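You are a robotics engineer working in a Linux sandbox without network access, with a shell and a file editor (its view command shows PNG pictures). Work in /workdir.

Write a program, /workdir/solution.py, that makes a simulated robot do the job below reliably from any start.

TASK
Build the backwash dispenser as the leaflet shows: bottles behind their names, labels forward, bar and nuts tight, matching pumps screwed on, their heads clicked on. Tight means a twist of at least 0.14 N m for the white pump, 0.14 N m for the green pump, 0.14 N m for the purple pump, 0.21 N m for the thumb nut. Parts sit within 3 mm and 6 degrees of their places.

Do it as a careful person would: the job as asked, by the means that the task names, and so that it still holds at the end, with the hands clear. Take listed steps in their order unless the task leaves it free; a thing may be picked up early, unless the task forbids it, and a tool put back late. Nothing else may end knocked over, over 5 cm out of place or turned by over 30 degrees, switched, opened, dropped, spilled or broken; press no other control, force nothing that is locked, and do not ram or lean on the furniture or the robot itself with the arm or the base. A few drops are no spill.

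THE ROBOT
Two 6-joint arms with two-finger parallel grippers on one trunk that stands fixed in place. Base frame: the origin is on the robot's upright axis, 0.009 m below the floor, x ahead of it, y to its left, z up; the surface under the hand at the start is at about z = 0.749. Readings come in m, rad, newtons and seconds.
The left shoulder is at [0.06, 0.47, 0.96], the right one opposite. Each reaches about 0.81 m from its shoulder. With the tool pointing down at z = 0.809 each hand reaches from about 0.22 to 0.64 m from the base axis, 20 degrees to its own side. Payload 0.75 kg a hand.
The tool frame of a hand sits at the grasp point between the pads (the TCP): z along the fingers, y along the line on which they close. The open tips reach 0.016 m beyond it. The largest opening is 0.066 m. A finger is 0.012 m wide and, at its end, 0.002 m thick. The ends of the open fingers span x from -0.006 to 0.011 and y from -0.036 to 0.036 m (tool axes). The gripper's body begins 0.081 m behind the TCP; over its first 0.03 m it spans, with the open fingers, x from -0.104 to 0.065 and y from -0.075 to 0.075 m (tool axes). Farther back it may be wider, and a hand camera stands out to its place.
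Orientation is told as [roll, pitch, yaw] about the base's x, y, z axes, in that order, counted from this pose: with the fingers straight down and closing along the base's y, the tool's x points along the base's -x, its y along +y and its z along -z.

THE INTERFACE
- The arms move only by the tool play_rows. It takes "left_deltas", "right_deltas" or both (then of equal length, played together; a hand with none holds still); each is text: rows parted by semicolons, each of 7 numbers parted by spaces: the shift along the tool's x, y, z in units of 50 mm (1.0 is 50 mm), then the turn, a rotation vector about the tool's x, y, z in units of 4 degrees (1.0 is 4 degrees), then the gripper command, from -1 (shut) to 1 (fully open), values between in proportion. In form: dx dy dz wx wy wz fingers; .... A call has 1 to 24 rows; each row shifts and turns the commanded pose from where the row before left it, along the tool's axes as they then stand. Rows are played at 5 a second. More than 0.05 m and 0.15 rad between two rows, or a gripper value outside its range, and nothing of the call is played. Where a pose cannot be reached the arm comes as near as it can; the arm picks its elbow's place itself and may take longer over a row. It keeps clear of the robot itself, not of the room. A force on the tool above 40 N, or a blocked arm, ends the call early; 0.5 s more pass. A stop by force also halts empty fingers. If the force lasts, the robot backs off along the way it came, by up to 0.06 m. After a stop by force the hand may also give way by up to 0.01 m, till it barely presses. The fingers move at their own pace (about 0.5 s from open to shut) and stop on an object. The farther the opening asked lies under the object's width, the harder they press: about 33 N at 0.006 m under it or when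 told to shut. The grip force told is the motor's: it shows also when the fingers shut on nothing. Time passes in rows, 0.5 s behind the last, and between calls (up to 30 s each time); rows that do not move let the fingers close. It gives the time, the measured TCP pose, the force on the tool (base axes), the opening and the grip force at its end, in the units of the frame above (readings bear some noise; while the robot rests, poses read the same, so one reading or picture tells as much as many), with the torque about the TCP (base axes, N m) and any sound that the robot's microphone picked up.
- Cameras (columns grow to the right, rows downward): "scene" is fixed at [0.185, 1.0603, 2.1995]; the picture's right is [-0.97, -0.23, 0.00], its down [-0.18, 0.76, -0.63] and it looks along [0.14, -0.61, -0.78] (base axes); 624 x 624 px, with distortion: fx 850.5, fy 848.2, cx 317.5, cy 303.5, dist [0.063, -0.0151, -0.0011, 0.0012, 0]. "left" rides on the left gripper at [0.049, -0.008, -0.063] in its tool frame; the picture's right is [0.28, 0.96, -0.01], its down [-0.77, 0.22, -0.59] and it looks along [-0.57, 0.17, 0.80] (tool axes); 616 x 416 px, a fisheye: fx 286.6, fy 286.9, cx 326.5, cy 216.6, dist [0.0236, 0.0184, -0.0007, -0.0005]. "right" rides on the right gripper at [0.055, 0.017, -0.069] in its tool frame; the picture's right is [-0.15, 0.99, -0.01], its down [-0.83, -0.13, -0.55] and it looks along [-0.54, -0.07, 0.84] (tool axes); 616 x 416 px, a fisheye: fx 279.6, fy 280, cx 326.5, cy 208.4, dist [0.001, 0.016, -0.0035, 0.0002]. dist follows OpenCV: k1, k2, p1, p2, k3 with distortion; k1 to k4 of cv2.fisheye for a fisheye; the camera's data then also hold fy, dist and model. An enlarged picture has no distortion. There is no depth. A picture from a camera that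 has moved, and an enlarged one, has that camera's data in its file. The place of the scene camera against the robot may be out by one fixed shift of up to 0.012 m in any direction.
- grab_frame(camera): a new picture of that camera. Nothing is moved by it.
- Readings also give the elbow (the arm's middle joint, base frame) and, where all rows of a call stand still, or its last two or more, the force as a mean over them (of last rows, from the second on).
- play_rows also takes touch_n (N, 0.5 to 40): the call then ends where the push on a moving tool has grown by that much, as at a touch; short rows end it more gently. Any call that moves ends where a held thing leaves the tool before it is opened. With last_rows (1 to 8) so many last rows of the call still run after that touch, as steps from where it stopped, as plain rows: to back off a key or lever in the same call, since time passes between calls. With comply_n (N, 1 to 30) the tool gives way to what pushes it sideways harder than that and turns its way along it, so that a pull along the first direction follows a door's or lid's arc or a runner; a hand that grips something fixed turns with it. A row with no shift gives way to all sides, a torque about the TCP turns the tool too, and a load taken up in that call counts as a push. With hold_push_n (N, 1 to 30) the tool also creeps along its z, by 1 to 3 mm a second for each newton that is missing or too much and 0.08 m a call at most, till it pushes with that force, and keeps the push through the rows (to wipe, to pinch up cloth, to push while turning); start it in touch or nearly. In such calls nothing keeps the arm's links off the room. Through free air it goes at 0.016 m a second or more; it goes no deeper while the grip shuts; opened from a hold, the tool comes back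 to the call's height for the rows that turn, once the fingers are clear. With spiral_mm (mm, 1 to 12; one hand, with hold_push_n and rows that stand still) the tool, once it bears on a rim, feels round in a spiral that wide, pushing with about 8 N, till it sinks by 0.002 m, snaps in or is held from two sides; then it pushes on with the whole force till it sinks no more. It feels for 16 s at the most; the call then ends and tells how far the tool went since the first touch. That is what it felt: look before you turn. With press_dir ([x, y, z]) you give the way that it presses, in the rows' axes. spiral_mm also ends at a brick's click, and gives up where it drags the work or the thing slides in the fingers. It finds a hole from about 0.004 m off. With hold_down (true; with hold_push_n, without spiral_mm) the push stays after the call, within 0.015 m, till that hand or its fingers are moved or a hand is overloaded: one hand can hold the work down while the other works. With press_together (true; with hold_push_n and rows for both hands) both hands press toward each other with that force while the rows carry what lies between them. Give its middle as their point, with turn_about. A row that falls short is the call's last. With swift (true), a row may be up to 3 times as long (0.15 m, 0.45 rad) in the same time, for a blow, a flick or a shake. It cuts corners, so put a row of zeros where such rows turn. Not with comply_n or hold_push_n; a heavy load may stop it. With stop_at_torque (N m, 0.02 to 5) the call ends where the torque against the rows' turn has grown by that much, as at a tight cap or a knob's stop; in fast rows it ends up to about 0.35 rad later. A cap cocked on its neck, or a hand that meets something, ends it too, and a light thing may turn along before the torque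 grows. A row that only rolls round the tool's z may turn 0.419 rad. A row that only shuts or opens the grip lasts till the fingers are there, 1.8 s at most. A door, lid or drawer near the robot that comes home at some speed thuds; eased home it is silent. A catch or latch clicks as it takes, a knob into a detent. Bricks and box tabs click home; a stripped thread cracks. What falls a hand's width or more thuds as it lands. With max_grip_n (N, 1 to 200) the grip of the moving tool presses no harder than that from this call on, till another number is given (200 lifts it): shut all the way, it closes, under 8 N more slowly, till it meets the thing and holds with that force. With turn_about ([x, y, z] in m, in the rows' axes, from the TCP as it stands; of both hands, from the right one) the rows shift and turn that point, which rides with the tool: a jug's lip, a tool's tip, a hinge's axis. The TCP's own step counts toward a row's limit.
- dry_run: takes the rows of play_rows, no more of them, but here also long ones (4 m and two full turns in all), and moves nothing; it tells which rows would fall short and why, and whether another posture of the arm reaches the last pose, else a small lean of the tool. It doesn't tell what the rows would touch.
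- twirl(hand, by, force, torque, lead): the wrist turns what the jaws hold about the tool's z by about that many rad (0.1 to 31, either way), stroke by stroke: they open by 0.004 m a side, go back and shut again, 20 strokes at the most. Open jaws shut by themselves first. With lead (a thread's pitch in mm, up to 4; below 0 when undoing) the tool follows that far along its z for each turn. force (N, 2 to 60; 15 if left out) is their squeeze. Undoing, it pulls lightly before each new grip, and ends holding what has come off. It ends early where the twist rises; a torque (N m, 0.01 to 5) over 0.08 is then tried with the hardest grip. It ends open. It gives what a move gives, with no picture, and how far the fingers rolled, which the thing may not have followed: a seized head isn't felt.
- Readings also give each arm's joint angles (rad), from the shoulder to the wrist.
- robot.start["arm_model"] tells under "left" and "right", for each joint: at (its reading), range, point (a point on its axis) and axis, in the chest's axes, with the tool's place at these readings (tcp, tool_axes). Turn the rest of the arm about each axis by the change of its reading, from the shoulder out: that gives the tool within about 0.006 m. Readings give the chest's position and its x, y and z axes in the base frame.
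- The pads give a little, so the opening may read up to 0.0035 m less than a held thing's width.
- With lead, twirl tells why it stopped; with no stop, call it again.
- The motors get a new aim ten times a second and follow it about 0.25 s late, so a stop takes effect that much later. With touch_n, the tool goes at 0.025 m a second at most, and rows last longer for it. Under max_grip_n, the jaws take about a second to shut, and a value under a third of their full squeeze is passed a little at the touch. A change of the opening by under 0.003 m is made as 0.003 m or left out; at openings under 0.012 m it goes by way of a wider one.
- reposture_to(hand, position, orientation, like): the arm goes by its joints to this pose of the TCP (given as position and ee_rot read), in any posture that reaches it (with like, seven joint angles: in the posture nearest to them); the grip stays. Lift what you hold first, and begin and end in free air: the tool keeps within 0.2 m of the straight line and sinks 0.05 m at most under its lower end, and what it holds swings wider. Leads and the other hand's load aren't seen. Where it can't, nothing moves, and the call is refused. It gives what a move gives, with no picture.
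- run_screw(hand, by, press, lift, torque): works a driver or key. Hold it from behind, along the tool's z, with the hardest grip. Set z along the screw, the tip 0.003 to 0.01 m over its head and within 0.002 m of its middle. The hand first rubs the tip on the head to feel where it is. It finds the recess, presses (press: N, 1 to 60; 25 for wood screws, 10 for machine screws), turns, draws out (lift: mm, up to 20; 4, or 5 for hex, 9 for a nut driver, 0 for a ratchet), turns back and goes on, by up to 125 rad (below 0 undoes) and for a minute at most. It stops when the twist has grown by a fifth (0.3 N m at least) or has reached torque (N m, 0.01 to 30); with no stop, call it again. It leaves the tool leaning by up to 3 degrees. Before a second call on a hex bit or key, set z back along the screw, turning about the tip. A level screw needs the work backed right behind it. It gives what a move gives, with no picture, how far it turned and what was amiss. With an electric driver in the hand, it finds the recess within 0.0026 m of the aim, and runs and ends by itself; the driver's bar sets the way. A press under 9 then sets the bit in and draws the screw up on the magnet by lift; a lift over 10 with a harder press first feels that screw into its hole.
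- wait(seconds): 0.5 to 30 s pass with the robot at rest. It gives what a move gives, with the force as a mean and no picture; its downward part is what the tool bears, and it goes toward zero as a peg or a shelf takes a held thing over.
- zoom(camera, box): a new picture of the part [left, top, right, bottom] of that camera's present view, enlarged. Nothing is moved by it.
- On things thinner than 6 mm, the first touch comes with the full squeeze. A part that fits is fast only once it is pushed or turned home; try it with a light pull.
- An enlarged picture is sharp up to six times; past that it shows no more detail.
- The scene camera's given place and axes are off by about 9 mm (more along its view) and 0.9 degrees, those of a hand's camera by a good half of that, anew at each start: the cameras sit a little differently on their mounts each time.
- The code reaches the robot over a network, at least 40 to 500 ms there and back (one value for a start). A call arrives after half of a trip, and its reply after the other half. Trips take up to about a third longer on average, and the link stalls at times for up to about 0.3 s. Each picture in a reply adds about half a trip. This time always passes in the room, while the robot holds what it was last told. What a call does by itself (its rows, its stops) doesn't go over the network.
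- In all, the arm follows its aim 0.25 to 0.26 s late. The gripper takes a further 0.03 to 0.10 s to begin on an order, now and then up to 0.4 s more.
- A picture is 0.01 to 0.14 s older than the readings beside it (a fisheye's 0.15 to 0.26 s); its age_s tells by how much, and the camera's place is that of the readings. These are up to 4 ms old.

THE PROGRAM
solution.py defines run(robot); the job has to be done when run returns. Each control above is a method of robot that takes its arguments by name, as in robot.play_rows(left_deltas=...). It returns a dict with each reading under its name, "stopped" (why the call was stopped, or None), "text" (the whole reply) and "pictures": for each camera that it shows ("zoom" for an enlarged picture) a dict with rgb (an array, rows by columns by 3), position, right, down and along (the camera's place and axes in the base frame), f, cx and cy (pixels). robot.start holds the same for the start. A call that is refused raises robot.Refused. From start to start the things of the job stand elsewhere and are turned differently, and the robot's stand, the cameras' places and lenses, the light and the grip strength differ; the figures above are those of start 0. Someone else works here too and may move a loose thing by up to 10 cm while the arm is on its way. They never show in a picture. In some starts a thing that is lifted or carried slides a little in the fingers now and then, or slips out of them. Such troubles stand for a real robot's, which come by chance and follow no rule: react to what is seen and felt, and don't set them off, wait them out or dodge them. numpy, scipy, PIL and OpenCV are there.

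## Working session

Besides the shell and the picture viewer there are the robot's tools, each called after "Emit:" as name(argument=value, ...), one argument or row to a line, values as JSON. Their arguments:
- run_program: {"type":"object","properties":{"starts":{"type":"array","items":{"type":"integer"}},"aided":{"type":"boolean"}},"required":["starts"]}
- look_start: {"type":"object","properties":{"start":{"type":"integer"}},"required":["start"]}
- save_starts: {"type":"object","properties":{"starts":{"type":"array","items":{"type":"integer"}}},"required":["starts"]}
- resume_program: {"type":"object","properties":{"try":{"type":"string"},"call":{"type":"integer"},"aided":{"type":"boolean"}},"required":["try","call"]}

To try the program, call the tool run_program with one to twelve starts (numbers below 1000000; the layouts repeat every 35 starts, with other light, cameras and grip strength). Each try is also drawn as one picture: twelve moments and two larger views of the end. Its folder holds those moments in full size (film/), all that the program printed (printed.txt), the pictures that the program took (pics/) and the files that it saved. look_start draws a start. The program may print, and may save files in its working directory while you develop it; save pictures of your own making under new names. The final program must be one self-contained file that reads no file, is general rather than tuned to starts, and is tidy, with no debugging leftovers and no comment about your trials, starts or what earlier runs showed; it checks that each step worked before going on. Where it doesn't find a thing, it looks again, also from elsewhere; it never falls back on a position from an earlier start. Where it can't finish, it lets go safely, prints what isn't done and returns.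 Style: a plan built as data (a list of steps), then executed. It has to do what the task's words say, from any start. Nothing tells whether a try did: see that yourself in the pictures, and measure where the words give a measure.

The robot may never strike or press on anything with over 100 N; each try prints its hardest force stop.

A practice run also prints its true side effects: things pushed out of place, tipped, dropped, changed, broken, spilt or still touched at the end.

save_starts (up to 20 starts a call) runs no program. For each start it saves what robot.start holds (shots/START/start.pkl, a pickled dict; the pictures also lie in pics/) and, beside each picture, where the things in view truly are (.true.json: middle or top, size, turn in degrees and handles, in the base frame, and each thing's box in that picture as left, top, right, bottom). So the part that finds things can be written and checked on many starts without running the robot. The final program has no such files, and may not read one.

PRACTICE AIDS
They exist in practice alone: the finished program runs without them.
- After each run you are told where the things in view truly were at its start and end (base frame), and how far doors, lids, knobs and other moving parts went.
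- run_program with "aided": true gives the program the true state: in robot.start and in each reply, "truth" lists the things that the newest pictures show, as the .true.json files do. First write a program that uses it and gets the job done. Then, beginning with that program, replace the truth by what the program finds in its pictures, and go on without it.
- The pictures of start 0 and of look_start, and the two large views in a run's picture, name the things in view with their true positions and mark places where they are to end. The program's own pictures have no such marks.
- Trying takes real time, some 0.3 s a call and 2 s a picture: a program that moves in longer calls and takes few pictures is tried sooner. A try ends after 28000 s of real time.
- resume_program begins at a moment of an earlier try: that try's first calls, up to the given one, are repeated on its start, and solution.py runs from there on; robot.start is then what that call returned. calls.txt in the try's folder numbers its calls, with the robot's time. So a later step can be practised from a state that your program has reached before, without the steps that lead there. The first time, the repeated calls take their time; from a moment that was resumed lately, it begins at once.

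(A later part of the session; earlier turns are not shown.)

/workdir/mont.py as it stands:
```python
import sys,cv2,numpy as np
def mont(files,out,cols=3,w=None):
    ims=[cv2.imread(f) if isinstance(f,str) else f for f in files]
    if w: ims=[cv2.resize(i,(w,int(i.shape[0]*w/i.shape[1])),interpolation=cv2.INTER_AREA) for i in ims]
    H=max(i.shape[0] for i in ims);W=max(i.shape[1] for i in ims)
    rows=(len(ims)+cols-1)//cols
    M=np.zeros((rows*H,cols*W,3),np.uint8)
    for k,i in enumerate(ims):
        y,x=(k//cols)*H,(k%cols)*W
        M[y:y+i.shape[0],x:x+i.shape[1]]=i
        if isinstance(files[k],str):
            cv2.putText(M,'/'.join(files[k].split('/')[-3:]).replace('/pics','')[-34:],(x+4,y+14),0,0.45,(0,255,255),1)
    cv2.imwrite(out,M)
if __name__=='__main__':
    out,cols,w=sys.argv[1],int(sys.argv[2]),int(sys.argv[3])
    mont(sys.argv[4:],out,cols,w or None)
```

```bash
cd /workdir && N=22 ./lg 045 74 0 140 'found|EXC|look'; echo; N=22 ./lg 045 76 0 140 'found|EXC|look'; ls runs/045_start74/pics | tail -5; ls runs/045_start74/pics | wc -l; cat exp/sv.py; cat exp/cases.py
```

```text
38 look_for
136 found base [481.5 129. 732.3] y105.8 t0.0 s0.965
136 found nut [370.2 -33.1 732.5] y-0.0 t0.0 s0.965
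136 found white bottle [491.1 441.9 733.2] y53.9 t0.0 s0.965
136 found green bottle [405.9 513.8 732.9] y30.6 t0.0 s0.965
136 found purple bottle [390.4 389.3 732.4] y59.4 t0.0 s0.965
136 found white pump [560.5 -175.5 829.8] y0.0 t0.0 s0.965
136 found green pump [576. -294.4 830.] y-0.0 t0.0 s0.965
136 found purple pump [568.1 -234.9 829.8] y0.0 t0.0 s0.965
136 found white head [496. -228.2 733.1] y-96.2 t0.0 s0.965
136 found green head [444.7 -142.9 732.6] y-60.4 t0.0 s0.965
136 found purple head [354.4 -296.3 732.] y60.4 t0.0 s0.965
136 EXC Failed the bar is nowhere to be seen

37 look_for
135 found base [418.7 -2.4 728.4] y141.5 t0.0 s0.977
135 found bar [326.2 373.6 740.2] y83.5 t0.0 s0.977
135 found nut [262.1 -181.3 730.9] y0.0 t0.0 s0.977
135 found nut [255.2 -268.5 731.] y0.0 t0.0 s0.977
135 found white bottle [560.9 281. 728.] y67.5 t0.0 s0.977
135 found green bottle [566.9 387.5 727.4] y78.4 t0.0 s0.977
135 found purple bottle [487.1 179.4 728.3] y1.5 t0.0 s0.977
135 found white pump [538.1 -263.7 826.2] y0.0 t0.0 s0.977
135 found green pump [507.9 -381.2 826.3] y0.0 t0.0 s0.977
135 found purple pump [523.1 -322.6 826.2] y-0.0 t0.0 s0.977
135 found green head [358.9 -238.8 729.3] y125.7 t0.0 s0.977
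135 found purple head [297.5 -326.3 729.6] y-73.0 t0.0 s0.977
135 EXC Failed the white head is nowhere to be seen
161_zoom.png
162_zoom.json
162_zoom.png
163_scene.json
163_scene.png
156
import glob
exec(''.join(open(f).read() for f in sorted(glob.glob('/workdir/src/[a-z]_*.py'))))
import pickle,sys,time; sys.path.insert(0,'/workdir')
from mont import mont
np.set_printoptions(precision=2,suppress=True,linewidth=200)
def mkview(d):
    v=View.__new__(View); v.carried=[]; v.__dict__.update(d)
    if 'jpg' in d: v.rgb=cv2.imdecode(d['jpg'],1)
    return v
def load(n):
    D=pickle.load(open('/workdir/cache/survey%d.pkl'%n,'rb')); T={}
    for t in D['truth']: T[t['name']+('2' if t['name'] in T else '')]=t
    return [mkview(v) for v in D['views']],T,D['P']
LAY=sorted(int(f.split('survey')[-1][:-4]) for f in glob.glob('/workdir/cache/survey*.pkl'))
def bgr(rgb,g=.8): return np.ascontiguousarray((255*(rgb[...,::-1]/255.)**g).astype(np.uint8))
def tthings(T):
    s=T['dispenser base']['size'][0]/.310; out={}
    for n,t in T.items():
        k='head' if 'head' in n else None if 'stand' in n or 'rest' in n or 'leaflet' in n else [k for k in KINDS if k in n][0]
        if not k: continue
        P=frame(t['centre'][:2]+[t['foot_top_z'][0]],rot_z(np.radians(t['yaw'])))
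        if k=='head': P=P@frame([0,.0112*s,0])
        if k=='pump': P[2,3]=t['foot_top_z'][1]-.0342*s
        out[n]=Thing(k,P,s)
    return out
def overlay(v,things,crop=None,size=400):
    im=bgr(v.rgb); im[v.free==0]//=2; im[v.free==0,1]+=40
    pts=np.vstack([outline(t,v,[o for o in things if o is not t])[0] for t in things]); o=np.zeros(2); k=size/im.shape[0]
    if crop is not None:
        p=v.project(crop.outer(crop.shape.points)); h=(p.max(0)-p.min(0)).max()*.6; o=(p.max(0)+p.min(0))/2-h; k=size/2/h
    im=cv2.warpAffine(im,np.array([[k,0,-o[0]*k],[0,k,-o[1]*k]]),(size,size),flags=cv2.INTER_CUBIC)
    for x in (pts-o)*k: cv2.circle(im,tuple((x*16).astype(int)),18,(0,0,255),-1,cv2.LINE_AA,4)
    return im
# builds offline cases (first survey after each drop) from runs
exec(open('/workdir/exp/ck.py').read())
import json,re,os
def case_views(rig,d,lo,hi):
    calls=[int(l.split()[0]) for l in open(d+'/calls.txt') if 'zoom' in l]; fs=sorted(glob.glob(d+'/pics/*zoom.json'),key=lambda f:int(f.split('/')[-1].split('_')[0])); V=[]
    for n,f in zip(calls[-len(fs):],fs):
        if lo<n and len(V)<hi:
            p=json.load(open(f)); p['rgb']=cv2.imread(f[:-4]+'png')[...,::-1]
            if p['position'][2]>1.4: cam=rig.scene
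            else:
                a=rig.arms[len(V)>=4]; g=camera_pose(p)@inverse(a.told_mount); a.q=a.chain.solve(g,a.solve(g) if a.solve(g) is not None else a.q); a.width=W[len(V)>=4]; cam=a.camera
            V.append(Photo(cam,p))
    return V
for d in sorted(sum([glob.glob('/workdir/runs/%s_start*'%a) for a in sys.argv[1:]],[])):
    s=d.split('start')[-1]; trail=pickle.load(open(d+'/trail.pkl','rb')); lost=None
    for l in open(d+'/log.txt'):
        if not l[0].isdigit(): continue
        n=int(l.split('/')[0]); t=float(l.split()[0].split('/')[1])
        if ' STEP ' in l: tk=t; lost=None
        m=re.search(r' pick (.*?) (left|right)',l)
        if m: hand=m[2]
        m=re.search(r'the (.*) slipped',l)
        if m: lost=m[1]
        if 'look_for' in l and lost:
            f=min(glob.glob('/workdir/cache/ck/%s_*.pkl'%s),key=lambda f:abs(float(f.split('_')[-1][:-4])-tk)); ck=f.split('/')[-1][:-4]; rig=ckrig(ck); W=[.066*(h!=hand) for h in HANDS]
            V=case_views(rig,d,n,14); T={}
            for k,tr in trail:
                if n<k<n+27:
                    for x in tr: T[x['name']]=x
            tt=[x for nm,x in T.items() if nm.endswith(lost.split()[-1]) and lost.split()[0] in nm]
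            if lost!='nut' and lost!='bar' and tt:
                pickle.dump(dict(ck=ck,lost=lost,truth=tt[0],views=[dict(jpg=cv2.imencode('.png',v.rgb)[1],f=v.f,centre=v.centre,pose=v.pose,tool=v.tool,opening=getattr(v,'opening',0)) for v in V]),open('/workdir/cache/case_%s_%d.pkl'%(d.split('/')[-1],n),'wb')); print(s,n,lost,tt[0]['centre'],tt[0]['tilt'])
            lost=None
```

```bash
cd /workdir && cat src/d_model.py
```

```text
# ---------------------------------------------------------------- shapes

class Shape:
    """The edges and solids of a thing at its nominal size, in its own frame. Built from millimetres."""

    def __init__(self):
        self.points, self.tangents, self.radii = np.zeros((0, 3)), np.zeros((0, 3)), np.zeros(0)
        self.boxes, self.rods = [], []

    def add(self, points, tangents, radius=0.0):
        self.points = np.vstack([self.points, points / 1000])
        self.tangents = np.vstack([self.tangents, np.broadcast_to(unit(tangents), points.shape)])
        self.radii = np.append(self.radii, np.full(len(points), radius / 1000))
        return self

    def line(self, a, b, count, radius=0.0):
        a, b = np.array(a, float), np.array(b, float)
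        return self.add(a + (b - a) * (np.arange(count)[:, None] + 0.7) / (count + 0.4), b - a, radius)

    def rectangle(self, x, half_x, half_y, z, spacing, corner=0.0):
        for side in (-1, 1):
            self.line([x - half_x + corner, side * half_y, z], [x + half_x - corner, side * half_y, z],
                      round(2 * half_x / spacing))
            self.line([x + side * half_x, corner - half_y, z], [x + side * half_x, half_y - corner, z],
                      round(2 * half_y / spacing))
        return self

    def circle(self, x, radius, z, count):
        around = np.array([heading(a) for a in np.arange(count) * 2 * np.pi / count])
        return self.add(around * radius + [x, 0, z], np.cross(UP, around))

    def box(self, low, high):
        self.boxes.append((np.array(low) / 1000, np.array(high) / 1000))
        return self

    def rod(self, x, radius, bottom, top, count=0):
        """An upright cylinder, with count points on each side of its outline."""
        self.rods.append(np.array([x, radius, bottom, top]) / 1000)
        return self.line([x, 0, bottom], [x, 0, top], count, radius).line([x, 0, bottom], [x, 0, top], count, -radius)

    def edges(self, eye):
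        """The edge points. Those of round surfaces lie on the outline that is seen from eye."""
        across = np.cross(self.tangents, eye - self.points)
        sine = np.minimum(np.abs(self.radii) / np.maximum(norm(across), 1e-6), 1)[:, None]
        across = unit(across)
        return self.points + np.abs(self.radii[:, None]) * sine * np.cross(across, self.tangents) \
            + self.radii[:, None] * np.sqrt(1 - sine ** 2) * across

    def hides(self, points, eye, grow):
        """Which points have one of the solids, grown by grow, between them and eye."""
        way = eye - points
        way[np.abs(way) < 1e-9] = 1e-9
        hidden = np.zeros(len(points), bool)
        for low, high in self.boxes:
            a, b = (low - grow - points) / way, (high + grow - points) / way
            hidden |= np.maximum(np.minimum(a, b).max(1), 0) < np.minimum(np.maximum(a, b).min(1), 1)
        flat = np.sum(way[:, :2] ** 2, 1)
        for x, radius, bottom, top in self.rods:
            off = points[:, :2] - [x, 0]
            nearest = -np.sum(off * way[:, :2], 1) / flat
            half = np.sqrt(np.maximum(nearest ** 2 - (np.sum(off ** 2, 1) - (radius + grow) ** 2) / flat, 0))
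            a, b = (bottom - grow - points[:, 2]) / way[:, 2], (top + grow - points[:, 2]) / way[:, 2]
            hidden |= np.maximum(np.maximum(nearest - half, np.minimum(a, b)), 0) \
                < np.minimum(np.minimum(nearest + half, np.maximum(a, b)), 1)
        return hidden

    @cached_property
    def hulls(self):
        """For each solid, points that span it."""
        ring = np.array([heading(angle) for angle in np.arange(8) * np.pi / 4])
        return [np.array(list(itertools.product(*zip(low, high)))) for low, high in self.boxes] \
            + [np.vstack([radius * ring + [x, 0, z] for z in ends]) for x, radius, *ends in self.rods]

    def distance(self, points):
        """How far each point is from the nearest solid, counted up to 0.1 m."""
        corners = np.vstack(self.hulls)
        near = np.all((points > corners.min(0) - 0.1) & (points < corners.max(0) + 0.1), -1)
        distances, points = np.full(near.shape, 0.1), points[near]
        outside = [np.maximum(low - points, points - high) for low, high in self.boxes]
        outside += [np.stack([norm(points[:, :2] - [x, 0]) - radius, bottom - points[:, 2], points[:, 2] - top], 1)
                    for x, radius, bottom, top in self.rods]
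        distances[near] = np.min([norm(np.maximum(d, 0)) for d in outside], axis=0, initial=0.1)
        return distances


PITCH, POST, BAR_SEAT, STUD_TOP = 75.0, 138.0, 103.0, 121.0  # on the base, in millimetres


def base_shape():
    shape = Shape().rectangle(0, 111.6, 35.9, 31.9, 7).box([-111.6, -35.9, 0], [111.6, 35.9, 31.9])
    shape.rectangle(0, 154.5, 41.8, 11.4, 14).box([-155, -42, 0], [155, 42, 11.4])
    for slot in (-1, 0, 1):
        shape.rectangle(slot * PITCH, 26.9, 26.9, 31.9, 7)
    for x in (-POST, POST):
        shape.rod(x, 7, 11.4, BAR_SEAT, 10).circle(x, 7, BAR_SEAT, 10)
        shape.rod(x, 2.95, BAR_SEAT, STUD_TOP - 1.6, 5).circle(x, 2, STUD_TOP, 8)
    return shape


def bottle_shape():
    shape = Shape().box([-26.2, -21.8, 4], [26.2, 21.8, 85]).box([-21.8, -26.2, 4], [21.8, 26.2, 85])
    shape.box([-21.8, -21.8, 0], [21.8, 21.8, 89.4]).rod(0, 11.85, 90, 116.5, 8).rod(0, 10.7, 116, 117.9)
    for x, y, radius in itertools.product((-21.8, 21.8), (-21.8, 21.8), (-4, 4)):
        shape.line([x, y, 4], [x, y, 85], 10, radius)
        shape.line([x, y, 4], [-y, x, 4], 10, radius).line([x, y, 85], [-y, x, 85], 10, radius)
    shape.circle(0, 11.95, 90.3, 16).circle(0, 12, 106, 24)
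    return shape.circle(0, 9.35, 117.9, 28).circle(0, 10.7, 117.9, 20)


def bar_shape():
    shape = Shape().rectangle(0, 152, 21, 6, 8).box([-152, -21, 0], [152, 21, 6])
    for slot in (-1, 0, 1):
        shape.circle(slot * PITCH, 13.5, 6, 24)
    return shape.circle(-POST, 3.5, 6, 8).circle(POST, 3.5, 6, 8)


def nut_shape():
    shape = Shape().rod(0, 7, 0, 3.8).rod(0, 13.5, 3.8, 12.9, 3).circle(0, 13.4, 3.8, 24).circle(0, 13.4, 12.9, 24)
    return shape.circle(0, 12.96, 13.7, 32).circle(0, 3.3, 13.7, 20).circle(0, 7, 0, 24).circle(0, 3.3, 0, 16)


def pump_shape():
    shape = Shape().rod(0, 2, -85, -20, 8).rod(0, 5, -20, 0)
    shape.rod(0, 16.2, 0, 16, 5).circle(0, 16, 0.2, 24).circle(0, 15.7, 17.2, 30)
    shape.rod(0, 6.5, 17.2, 25.2, 3).circle(0, 6.5, 17.2, 8).circle(0, 6.5, 25.2, 12)
    return shape.rod(0, 3.35, 25.2, 32.9, 4).circle(0, 3.35, 25.2, 10).circle(0, 3.35, 32.9, 8).circle(0, 2.6, 34.2, 12)


def head_shape():
    shape = Shape().rod(0, 12.6, 16, 20).circle(0, 12.58, 20, 30).rod(0, 10.8, 0, 16, 6).circle(0, 10.8, 0, 20)
    for side in (-1, 1):
        shape.line([0, -14, 16.7], [0, -28, 16.7], 10, 2.9 * side)
    return shape.box([-2.3, -34, 14], [2.3, -10, 18.6]).circle(0, 4, 0, 12)


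def stud_shape():
    return Shape().rod(0, 2.98, 0, 10.4, 9).circle(0, 2.98, 10.4, 12).circle(0, 2, 12, 16)


# The shape; the turn after which its edges look the same (0: round); the share of them that a survey bears out;
# in millimetres, the height of its foot over the table where it waits, and over the foot of the thing that it is
# mounted on; the other ways in which it can come to rest, each as a turn about its own axis and a tilt.
Kind = namedtuple("Kind", "shape period shows waits_at sits_at falls")
KINDS = {
    "base": Kind(base_shape(), np.pi, 0.5, 0, None, []),
    "stud": Kind(stud_shape(), 0, None, None, 109, []),
    "bottle": Kind(bottle_shape(), np.pi / 2, 0.5, 0, 12, [(0, np.pi / 2)]),
    "bar": Kind(bar_shape(), np.pi, 0.62, 12, BAR_SEAT, [(0, 0)]),
    "pump": Kind(pump_shape(), 0, 0.48, 100, 105, [(0, np.pi / 2)]),
    "head": Kind(head_shape(), 2 * np.pi, 0.57, 0, 25.3, [(0.3, 1.48), (np.pi - 0.3, 1.48), (0, np.pi)]),
    "nut": Kind(nut_shape(), 0, 0.61, 0, 0, [(0, np.pi / 2), (0, np.pi)]),
}


def resting(kind, size, turn, tilt):
    """The pose of a thing that rests on the table, turned and tilted so, against the place under its foot."""
    axes = rot([0, tilt, 0]) @ rot_z(turn)
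    return frame(-UP * size * np.min(KINDS[kind].shape.edges(10 * axes[1]) @ axes[2]), axes)


class Thing:
    """A thing's frame has its origin at the foot and z up; the front is toward -y."""

    def __init__(self, kind, pose=None, size=1.0, shape=None, colour=None):
        self.kind, self.pose, self.size, self.colour = kind, pose, size, colour
        self.shape = shape or KINDS[kind].shape
        self.host, self.along = None, 0.0  # what it goes on, and where along that
        self.mounted, self.engaged = False, False  # whether it is on, and whether its thread or catch may have taken
        self.label_found = False

    def __str__(self):
        return f"{self.colour} {self.kind}" if self.colour else self.kind

    @property
    def place(self):
        return self.pose[:3, 3]

    @property
    def seat(self):
        return self.host.at(self.along, 0, KINDS[self.kind].sits_at)

    @property
    def bottom(self):
        return self.outer(self.shape.edges(10 * unit(np.cross(self.pose[2, :3], UP) + 1e-6)))[:, 2].min()

    @property
    def has_fallen(self):
        return tilt_of(self.pose) > 0.8

    @property
    def is_over_seat(self):
        return self.host is not None and norm(gap(self.seat, self.pose)[:2]) < 0.025

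    def at(self, x, y, z):
        """The frame at a place on the thing, given in millimetres of its nominal size."""
        return self.pose @ frame(np.array([x, y, z]) * self.size / 1000)

    def outer(self, points):
        return apply(self.pose, np.asarray(points) * self.size)

    def inner(self, points):
        return apply(inverse(self.pose), points) / self.size

    def hides(self, points, eye):
        return self.shape.hides(self.inner(points), self.inner(eye), -0.0006)

    def distance(self, points):
        return self.shape.distance(self.inner(points)) * self.size
```

```bash
cd /workdir && cat mont.py; grep -n zoom runs/045_start74/calls.txt | awk '{printf "%s ",$1}' ; echo; ls runs/045_start74/pics/*zoom.png | sed 's/.*\///' | tr '\n' ' '; cat src/c_calib.py
```

```text
import sys,cv2,numpy as np
def mont(files,out,cols=3,w=None):
    ims=[cv2.imread(f) if isinstance(f,str) else f for f in files]
    if w: ims=[cv2.resize(i,(w,int(i.shape[0]*w/i.shape[1])),interpolation=cv2.INTER_AREA) for i in ims]
    H=max(i.shape[0] for i in ims);W=max(i.shape[1] for i in ims)
    rows=(len(ims)+cols-1)//cols
    M=np.zeros((rows*H,cols*W,3),np.uint8)
    for k,i in enumerate(ims):
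        y,x=(k//cols)*H,(k%cols)*W
        M[y:y+i.shape[0],x:x+i.shape[1]]=i
        if isinstance(files[k],str):
            cv2.putText(M,'/'.join(files[k].split('/')[-3:]).replace('/pics','')[-34:],(x+4,y+14),0,0.45,(0,255,255),1)
    cv2.imwrite(out,M)
if __name__=='__main__':
    out,cols,w=sys.argv[1],int(sys.argv[2]),int(sys.argv[3])
    mont(sys.argv[4:],out,cols,w or None)
4:4 6:6 8:8 10:10 12:12 14:14 16:16 18:18 21:21 23:23 25:25 27:27 29:29 31:31 33:33 35:35 37:37 38:38 40:40 42:42 44:44 46:46 49:49 51:51 53:53 55:55 57:57 58:58 59:59 60:60 61:61 62:62 64:64 66:66 68:68 70:70 74:74 76:76 78:78 80:80 83:83 84:84 85:85 86:86 87:87 88:88 90:90 92:92 94:94 96:96 99:99 101:101 103:103 105:105 107:107 108:108 109:109 110:110 111:111 112:112 114:114 116:116 118:118 120:120 123:123 125:125 127:127 129:129 131:131 132:132 133:133 134:134 135:135 136:136 
005_zoom.png 008_zoom.png 010_zoom.png 013_zoom.png 015_zoom.png 018_zoom.png 020_zoom.png 023_zoom.png 027_zoom.png 029_zoom.png 032_zoom.png 034_zoom.png 037_zoom.png 039_zoom.png 042_zoom.png 044_zoom.png 047_zoom.png 048_zoom.png 051_zoom.png 053_zoom.png 056_zoom.png 058_zoom.png 062_zoom.png 065_zoom.png 067_zoom.png 070_zoom.png 073_zoom.png 074_zoom.png 075_zoom.png 076_zoom.png 077_zoom.png 078_zoom.png 081_zoom.png 083_zoom.png 085_zoom.png 088_zoom.png 093_zoom.png 095_zoom.png 097_zoom.png 100_zoom.png 103_zoom.png 104_zoom.png 105_zoom.png 106_zoom.png 107_zoom.png 108_zoom.png 111_zoom.png 113_zoom.png 115_zoom.png 117_zoom.png 121_zoom.png 123_zoom.png 125_zoom.png 128_zoom.png 130_zoom.png 131_zoom.png 132_zoom.png 133_zoom.png 134_zoom.png 135_zoom.png 138_zoom.png 140_zoom.png 142_zoom.png 144_zoom.png 148_zoom.png 150_zoom.png 152_zoom.png 154_zoom.png 157_zoom.png 158_zoom.png 159_zoom.png 160_zoom.png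 161_zoom.png 162_zoom.png 

# ---------------------------------------------------------------- calibration

def feature_tracks(views):
    """Points seen in several views: the view, track number and pixel of each sighting."""
    sift, matcher = cv2.SIFT_create(1100, contrastThreshold=0.02, enable_precise_upscale=True), cv2.BFMatcher()
    pixels, marks = [], []
    for view in views:
        grey = cv2.cvtColor(view.rgb, cv2.COLOR_RGB2GRAY)
        grey = cv2.convertScaleAbs(grey, alpha=230 / max(np.percentile(grey, 97), 40))
        keys, descriptors = sift.detectAndCompute(grey, None)
        pixels.append(np.array([key.pt for key in keys]).reshape(-1, 2))
        marks.append(descriptors)
    first = np.cumsum([0] + [len(p) for p in pixels])
    links = [np.zeros((0, 2), int)]
    for i, a in enumerate(views):
        for j, b in enumerate(views[:i]):
            if min(len(pixels[i]), len(pixels[j])) < 20 or norm(a.eye - b.eye) < 0.01:
                continue
            pairs = np.array([(m.queryIdx, m.trainIdx) for m, other in matcher.knnMatch(marks[i], marks[j], 2)
                              if m.distance < 0.72 * other.distance], int).reshape(-1, 2)
            pairs = pairs[norm(pixels[i][pairs[:, 0]] - pixels[j][pairs[:, 1]]) > 4]  # not the fingers
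            across = np.cross(a.rays(pixels[i][pairs[:, 0]]), b.rays(pixels[j][pairs[:, 1]]))
            pairs = pairs[np.abs(across @ unit(a.eye - b.eye)) < 0.25]
            if len(pairs) < 16:
                continue
            _, good = cv2.findEssentialMat((pixels[i][pairs[:, 0]] - a.centre) / a.f,
                                           (pixels[j][pairs[:, 1]] - b.centre) / b.f,
                                           np.eye(3), cv2.RANSAC, 0.999, 0.8 / min(a.f, b.f))
            if good is not None and good.sum() >= 14:
                links.append(pairs[good.ravel() > 0] + [first[i], first[j]])
    links = np.vstack(links)
    graph = sparse.coo_matrix((np.ones(len(links)), links.T), (first[-1], first[-1]))
    return np.repeat(np.arange(len(views)), np.diff(first)), connected_components(graph, False)[1], np.vstack(pixels)


def summed(index, values, count):
    total = np.zeros((count,) + values.shape[1:])
    np.add.at(total, index, values)
    return total


def error_effect(view):
    """How the errors of a view's arm or camera shift and turn that view."""
    arm = view.camera.arm
    if not arm:
        return np.eye(6)
    _, points, axes = arm.chain.links(view.q + arm.errors[:6])
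    joints = np.vstack([np.cross(axes, view.eye - points).T, axes.T])
    foot = np.eye(6)
    foot[:3, 3:] = -skew(view.eye - points[0])
    return np.hstack([joints, np.kron(np.eye(2), view.tool[:3, :3]), foot[:, :5]])


def adjust_bundle(views):
    """Set the errors of the arms and cameras so that all views agree. Gives the points seen."""
    seen_in, track, pixel = feature_tracks(views)
    owners = list(dict.fromkeys(view.camera.arm or view.camera for view in views))
    first = np.cumsum([0] + [len(owner.errors) for owner in owners])
    count = len(views)
    spread = np.concatenate([owner.ERROR_SPREAD for owner in owners] + [[0.00015] * 3 + [0.0005] * 3] * count)
    state = np.concatenate([owner.errors for owner in owners] + [np.zeros(6 * count)])
    focal, centre = np.array([v.f for v in views]), np.array([v.centre for v in views])
    keep, points = np.ones(len(track), bool), None
    for scale in (20, 8, 3, 1.2, 0.6, 0.4):
        keep &= np.bincount(track, keep)[track] >= 3
        if keep.sum() < 200:
            raise Failed("the cameras see too little in common")
        seen_in, pixel = seen_in[keep], pixel[keep]
        kept, track = np.unique(track[keep], return_inverse=True)
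        xy = (pixel - centre[seen_in]) / focal[seen_in, None]
        points = None if points is None else points[kept]
        for _ in range(4):
            poses = np.array([nudged(v.pose, j) for v, j in zip(views, state[first[-1]:].reshape(-1, 6))])[seen_in]
            eye, axes = poses[:, :3, 3], poses[:, :3, :3]
            if points is None:
                rays = unit(np.einsum("nij,nj->ni", axes, np.c_[xy, np.ones(len(xy))]))
                off_ray = np.eye(3) * 1.002 - rays[:, :, None] * rays[:, None]
                pull = summed(track, off_ray @ (eye + 0.4 * rays)[..., None], len(kept))
                points = np.linalg.solve(summed(track, off_ray, len(kept)), pull)[..., 0]
            reach = points[track] - eye
            local = np.einsum("nji,nj->ni", axes, reach)
            depth = np.maximum(local[:, 2:], 0.05)
            error = (local[:, :2] / depth - xy) * focal[seen_in, None]
            weight = 1 / (0.7 * np.hypot(scale, norm(error)))
            by_local = np.concatenate([np.broadcast_to(np.eye(2), (len(xy), 2, 2)), -xy[..., None]], 2)
            by_point = (by_local * (focal[seen_in] * weight / depth[:, 0])[:, None, None]) @ axes.transpose(0, 2, 1)
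            by_view = np.concatenate([-by_point, by_point @ skew(reach)], 2)
            point_t, view_t = by_point.transpose(0, 2, 1), by_view.transpose(0, 2, 1)
            residual = (error * weight[:, None])[..., None]
            point_cov = np.linalg.inv(summed(track, point_t @ by_point, len(kept)) + 30 * np.eye(3))
            point_slope = summed(track, point_t @ residual, len(kept))
            blocks, shape = (track, np.searchsorted(seen_in, np.arange(count + 1))), (6 * count, 3 * len(kept))
            mixed = sparse.bsr_matrix((view_t @ by_point, *blocks), shape)
            reduced = sparse.bsr_matrix((view_t @ by_point @ point_cov[track], *blocks), shape)
            normal = sparse.block_diag(list(summed(seen_in, view_t @ by_view, count))) - reduced @ mixed.T
            slope = summed(seen_in, view_t @ residual, count).ravel() - reduced @ point_slope.ravel()
            effect = np.hstack([np.zeros((6 * count, first[-1])), np.eye(6 * count)])
            for i, view in enumerate(views):
                k = owners.index(view.camera.arm or view.camera)
                effect[6 * i:6 * i + 6, first[k]:first[k + 1]] = error_effect(view)
            effect *= spread
            step = -np.linalg.solve(effect.T @ (normal @ effect) + np.eye(len(state)), effect.T @ slope + state / spread)
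            state = state + step * spread
            points = points - (point_cov @ (point_slope + (mixed.T @ (effect @ step)).reshape(-1, 3, 1)))[..., 0]
            for k, owner in enumerate(owners):
                owner.errors = state[first[k]:first[k + 1]]
            for view in views:
                view.place()
        keep = norm(error) < 3 * scale
    return points[np.bincount(track, keep) >= 4]


# ahead, to the arm's own side, height, lean, roll about the camera's axis
CALIBRATION_STOPS = [(0.36, 0.36, 1.06, 0.25, 0.0), (0.47, 0.30, 1.00, 0.15, -0.85), (0.50, 0.14, 1.04, 0.55, -1.0),
                     (0.44, 0.10, 0.98, 0.0, 0.0), (0.44, 0.0, 0.98, 0.55, 0.0), (0.33, 0.05, 0.98, 0.15, 0.85),
                     (0.47, 0.16, 1.08, 0.4, 1.1), (0.47, 0.27, 1.02, 0.8, 0.3)]
TABLE_AHEAD = np.array([0.72, 0.0, 0.85])


def calibrate(arms, scene):
    """Look across the table from several postures, and find where the hands and cameras truly are.

    Gives the points seen and the views.
    """
    views = []
    arms[1].swing([arms[1].solve(arms[1].rest)])
    for arm in arms:
        side = SIDE[arm.hand]
        for ahead, aside, height, lean, roll in CALIBRATION_STOPS:
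            place = np.array([ahead, side * aside, height])
            pose = tool_pose(place, bearing(TABLE_AHEAD - place), lean)
            posture = arm.solve(pose @ frame(axes=rot(np.array([-0.57, 0, 0.82]) * roll * side)))
            if posture is not None and arm.swing([posture]):
                views.append(arm.camera.wide())
        arm.swing([arm.solve(arm.rest)])
    views.append(scene.wide())
    points = adjust_bundle(views)
    views.append(scene.look(points[norm(points - np.median(points, axis=0)) < 0.22]))
    return adjust_bundle(views), views
```

```bash
cd /workdir && P=runs/045_start74/pics; python3 mont.py v/a.jpg 4 400 $P/051_zoom.png $P/053_zoom.png $P/056_zoom.png $P/058_zoom.png $P/075_zoom.png $P/081_zoom.png $P/111_zoom.png $P/163_scene.png
```

```text
(no output)
```

View /workdir/v/a.jpg

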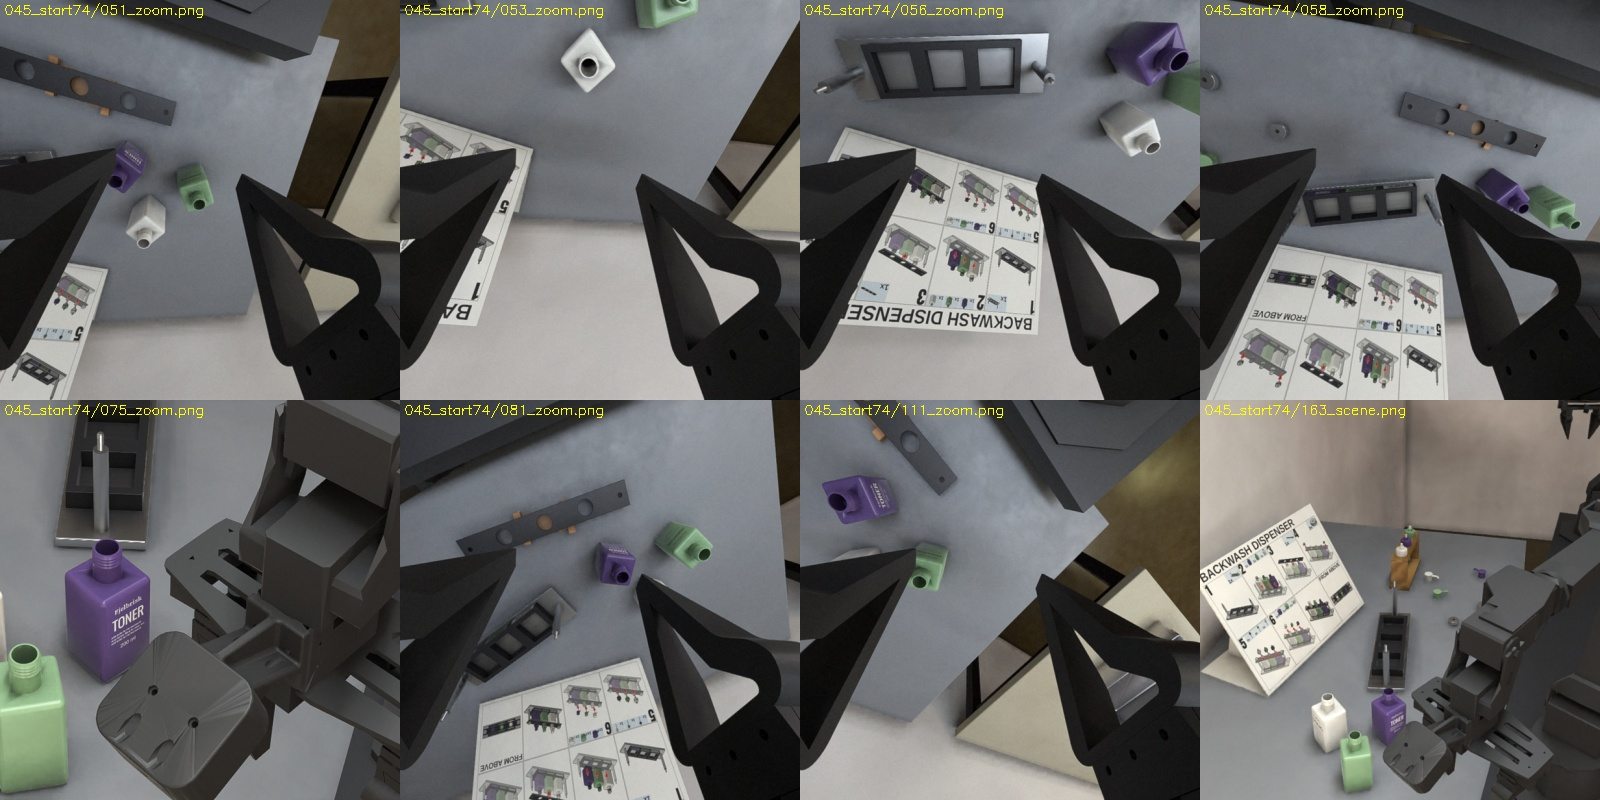

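```bash
cd /workdir && P=runs/045_start76/pics; python3 mont.py v/a.jpg 4 400 $(ls $P/*zoom.png | sed -n '22,25p;26p;29p;36p') $(ls $P/*scene.png | tail -1); W=150 N=60 ./lg 045 78 60 560 'tow|pick|EXC|STEP|fit.*base'
```

```text
61 STEP 1 find the bottles' labels cpu24
64 STEP 2 bring the base within reach cpu25
64 pick white head right lean 0.0 cost 0.5 r 0.38->0.44 to [495. -425. 751.9] y0.0 t0.0
98 pick nut right lean 0.0 cost 0.7 r 0.40->0.41 to [470. -500. 751.9] y-45.0 t0.0
135 pick nut right lean 0.0 cost 0.7 r 0.43->0.36 to [420. -525. 751.9] y-15.0 t0.0
173 pick bar left lean 0.0 cost 6.4 r 0.48->0.52 to [570. 350. 751.9] y180.0 t0.0
211 pick green head right lean 0.1 cost 0.8 r 0.48->0.44 to [495. -550. 751.9] y-7.5 t0.0
248 tow 0 [550.8 -253.5] [401.9 -366.5]
253 fit#25 base 0.69 [-0.7 -0.2 -0.8 0. 0. 3.9] [577.9 -108. 750.7] y79.4 t0.0 T[574 -104 814] y80 t0
294 fit#26 base 0.61 [1.3 1. 0.8 0. 0. -24.5] [533.7 -158.2 751.5] y66.5 t0.0 T[529 -154 814] y67 t0
294 fit#27 base 0.61 [-0. 0. 0. 0. 0. 0.2] [533.7 -158.2 751.6] y66.5 t0.0 T[529 -154 814] y67 t0
294 tow 0 [474.5 -294.2] [401.9 -381.8]
297 fit#28 base 0.86 [-0.4 0.3 -0. 0. 0. 1.8] [533.3 -158. 751.5] y66.6 t0.0 T[529 -154 814] y67 t0
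332 fit#29 base 0.58 [-0.6 -0. 0. 0. 0. 10.5] [474.1 -249.3 751.6] y62.1 t0.0 T[471 -246 814] y63 t0
332 fit#30 base 0.58 [-0.1 0.1 0. 0. 0. 1.3] [474. -249.2 751.6] y62.1 t0.0 T[471 -246 814] y63 t0
332 tow 1 [543.3 -118.2] [376.5 -27.]
337 fit#31 base 0.76 [1.5 -1. -0.3 0. 0. 2.1] [475.5 -250.2 751.3] y62.3 t0.0 T[471 -246 814] y63 t0
377 fit#32 base 0.28 [-16.4 23.4 -1. 0. 0. 59.8] [375.6 -148.7 750.4] y100.3 t0.0 T[379 -189 814] y101 t0
377 fit#33 base 0.79 [-0. -0. 0. 0. 0. 0.] [382.8 -190.9 751.5] y100.2 t0.0 T[379 -189 814] y101 t0
377 tow 1 [356.6 -45.] [372.1 28.1]
384 fit#34 base 0.82 [0.1 -1.2 0.2 0. 0. -0.8] [382.9 -192.2 751.7] y100.1 t0.0 T[379 -189 814] y101 t0
417 fit#35 base 0.82 [-0.7 -0. 0.6 0. 0. 5.1] [378.5 -177.4 752.4] y100.9 t0.0 T[374 -175 814] y102 t0
417 fit#36 base 0.82 [-0. 0. 0. 0. 0. 0.1] [378.5 -177.4 752.4] y100.9 t0.0 T[374 -175 814] y102 t0
417 tow 1 [350.4 -31.8] [372.6 27.7]
420 fit#37 base 0.80 [-0.1 -0.5 -0.4 0. 0. -0.1] [378.4 -177.9 752.] y100.9 t0.0 T[374 -175 814] y102 t0
452 fit#38 base 0.80 [-1.3 0.9 0.6 0. 0. 8.] [375.3 -168.2 752.6] y101.5 t0.0 T[371 -165 814] y102 t0
452 fit#39 base 0.80 [-0. 0. 0. 0. 0. 0.1] [375.2 -168.2 752.6] y101.5 t0.0 T[371 -165 814] y102 t0
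452 tow 1 [345.8 -22.9] [368.8 26.9]
455 fit#40 base 0.82 [0.5 -0. -0.7 0. 0. -1.2] [375.7 -168.2 751.9] y101.4 t0.0 T[371 -165 814] y102 t0
488 fit#41 base 0.81 [-1.1 1.1 0.9 0. 0. -4.1] [372.6 -151.7 752.8] y100.7 t0.0 T[368 -149 814] y101 t0
488 fit#42 base 0.81 [-0. -0. 0. 0. 0. -0.1] [372.6 -151.7 752.8] y100.7 t0.0 T[368 -149 814] y101 t0
488 tow 1 [345.2 -6.] [371.5 27.9]
491 fit#43 base 0.77 [-0. -0.3 -1. 0. 0. -1.] [372.6 -152. 751.8] y100.6 t0.0 T[368 -149 814] y101 t0
521 fit#44 base 0.82 [-1.1 -0.2 1.2 0. 0. -15.9] [374.4 -133.9 753.] y97.5 t0.0 T[370 -131 814] y98 t0
521 fit#45 base 0.82 [-0. -0. 0. 0. 0. -0.] [374.4 -133.9 753.1] y97.5 t0.0 T[370 -131 814] y98 t0
521 tow 1 [355. 13.1] [369.9 29.7]
524 fit#46 base 0.82 [0.3 0.1 -1.1 0. 0. 0.6] [374.7 -133.8 751.9] y97.5 t0.0 T[370 -131 814] y98 t0
550 fit#47 base 0.82 [0. -0. 1. 0. 0. -25.6] [381.1 -115.5 752.9] y92.8 t0.0 T[376 -112 814] y93 t0
550 fit#48 base 0.81 [0. -0. 0. 0. 0. 0.1] [381. -115.6 752.9] y92.8 t0.0 T[376 -112 814] y93 t0
550 EXC Failed the base won't come within reach
```

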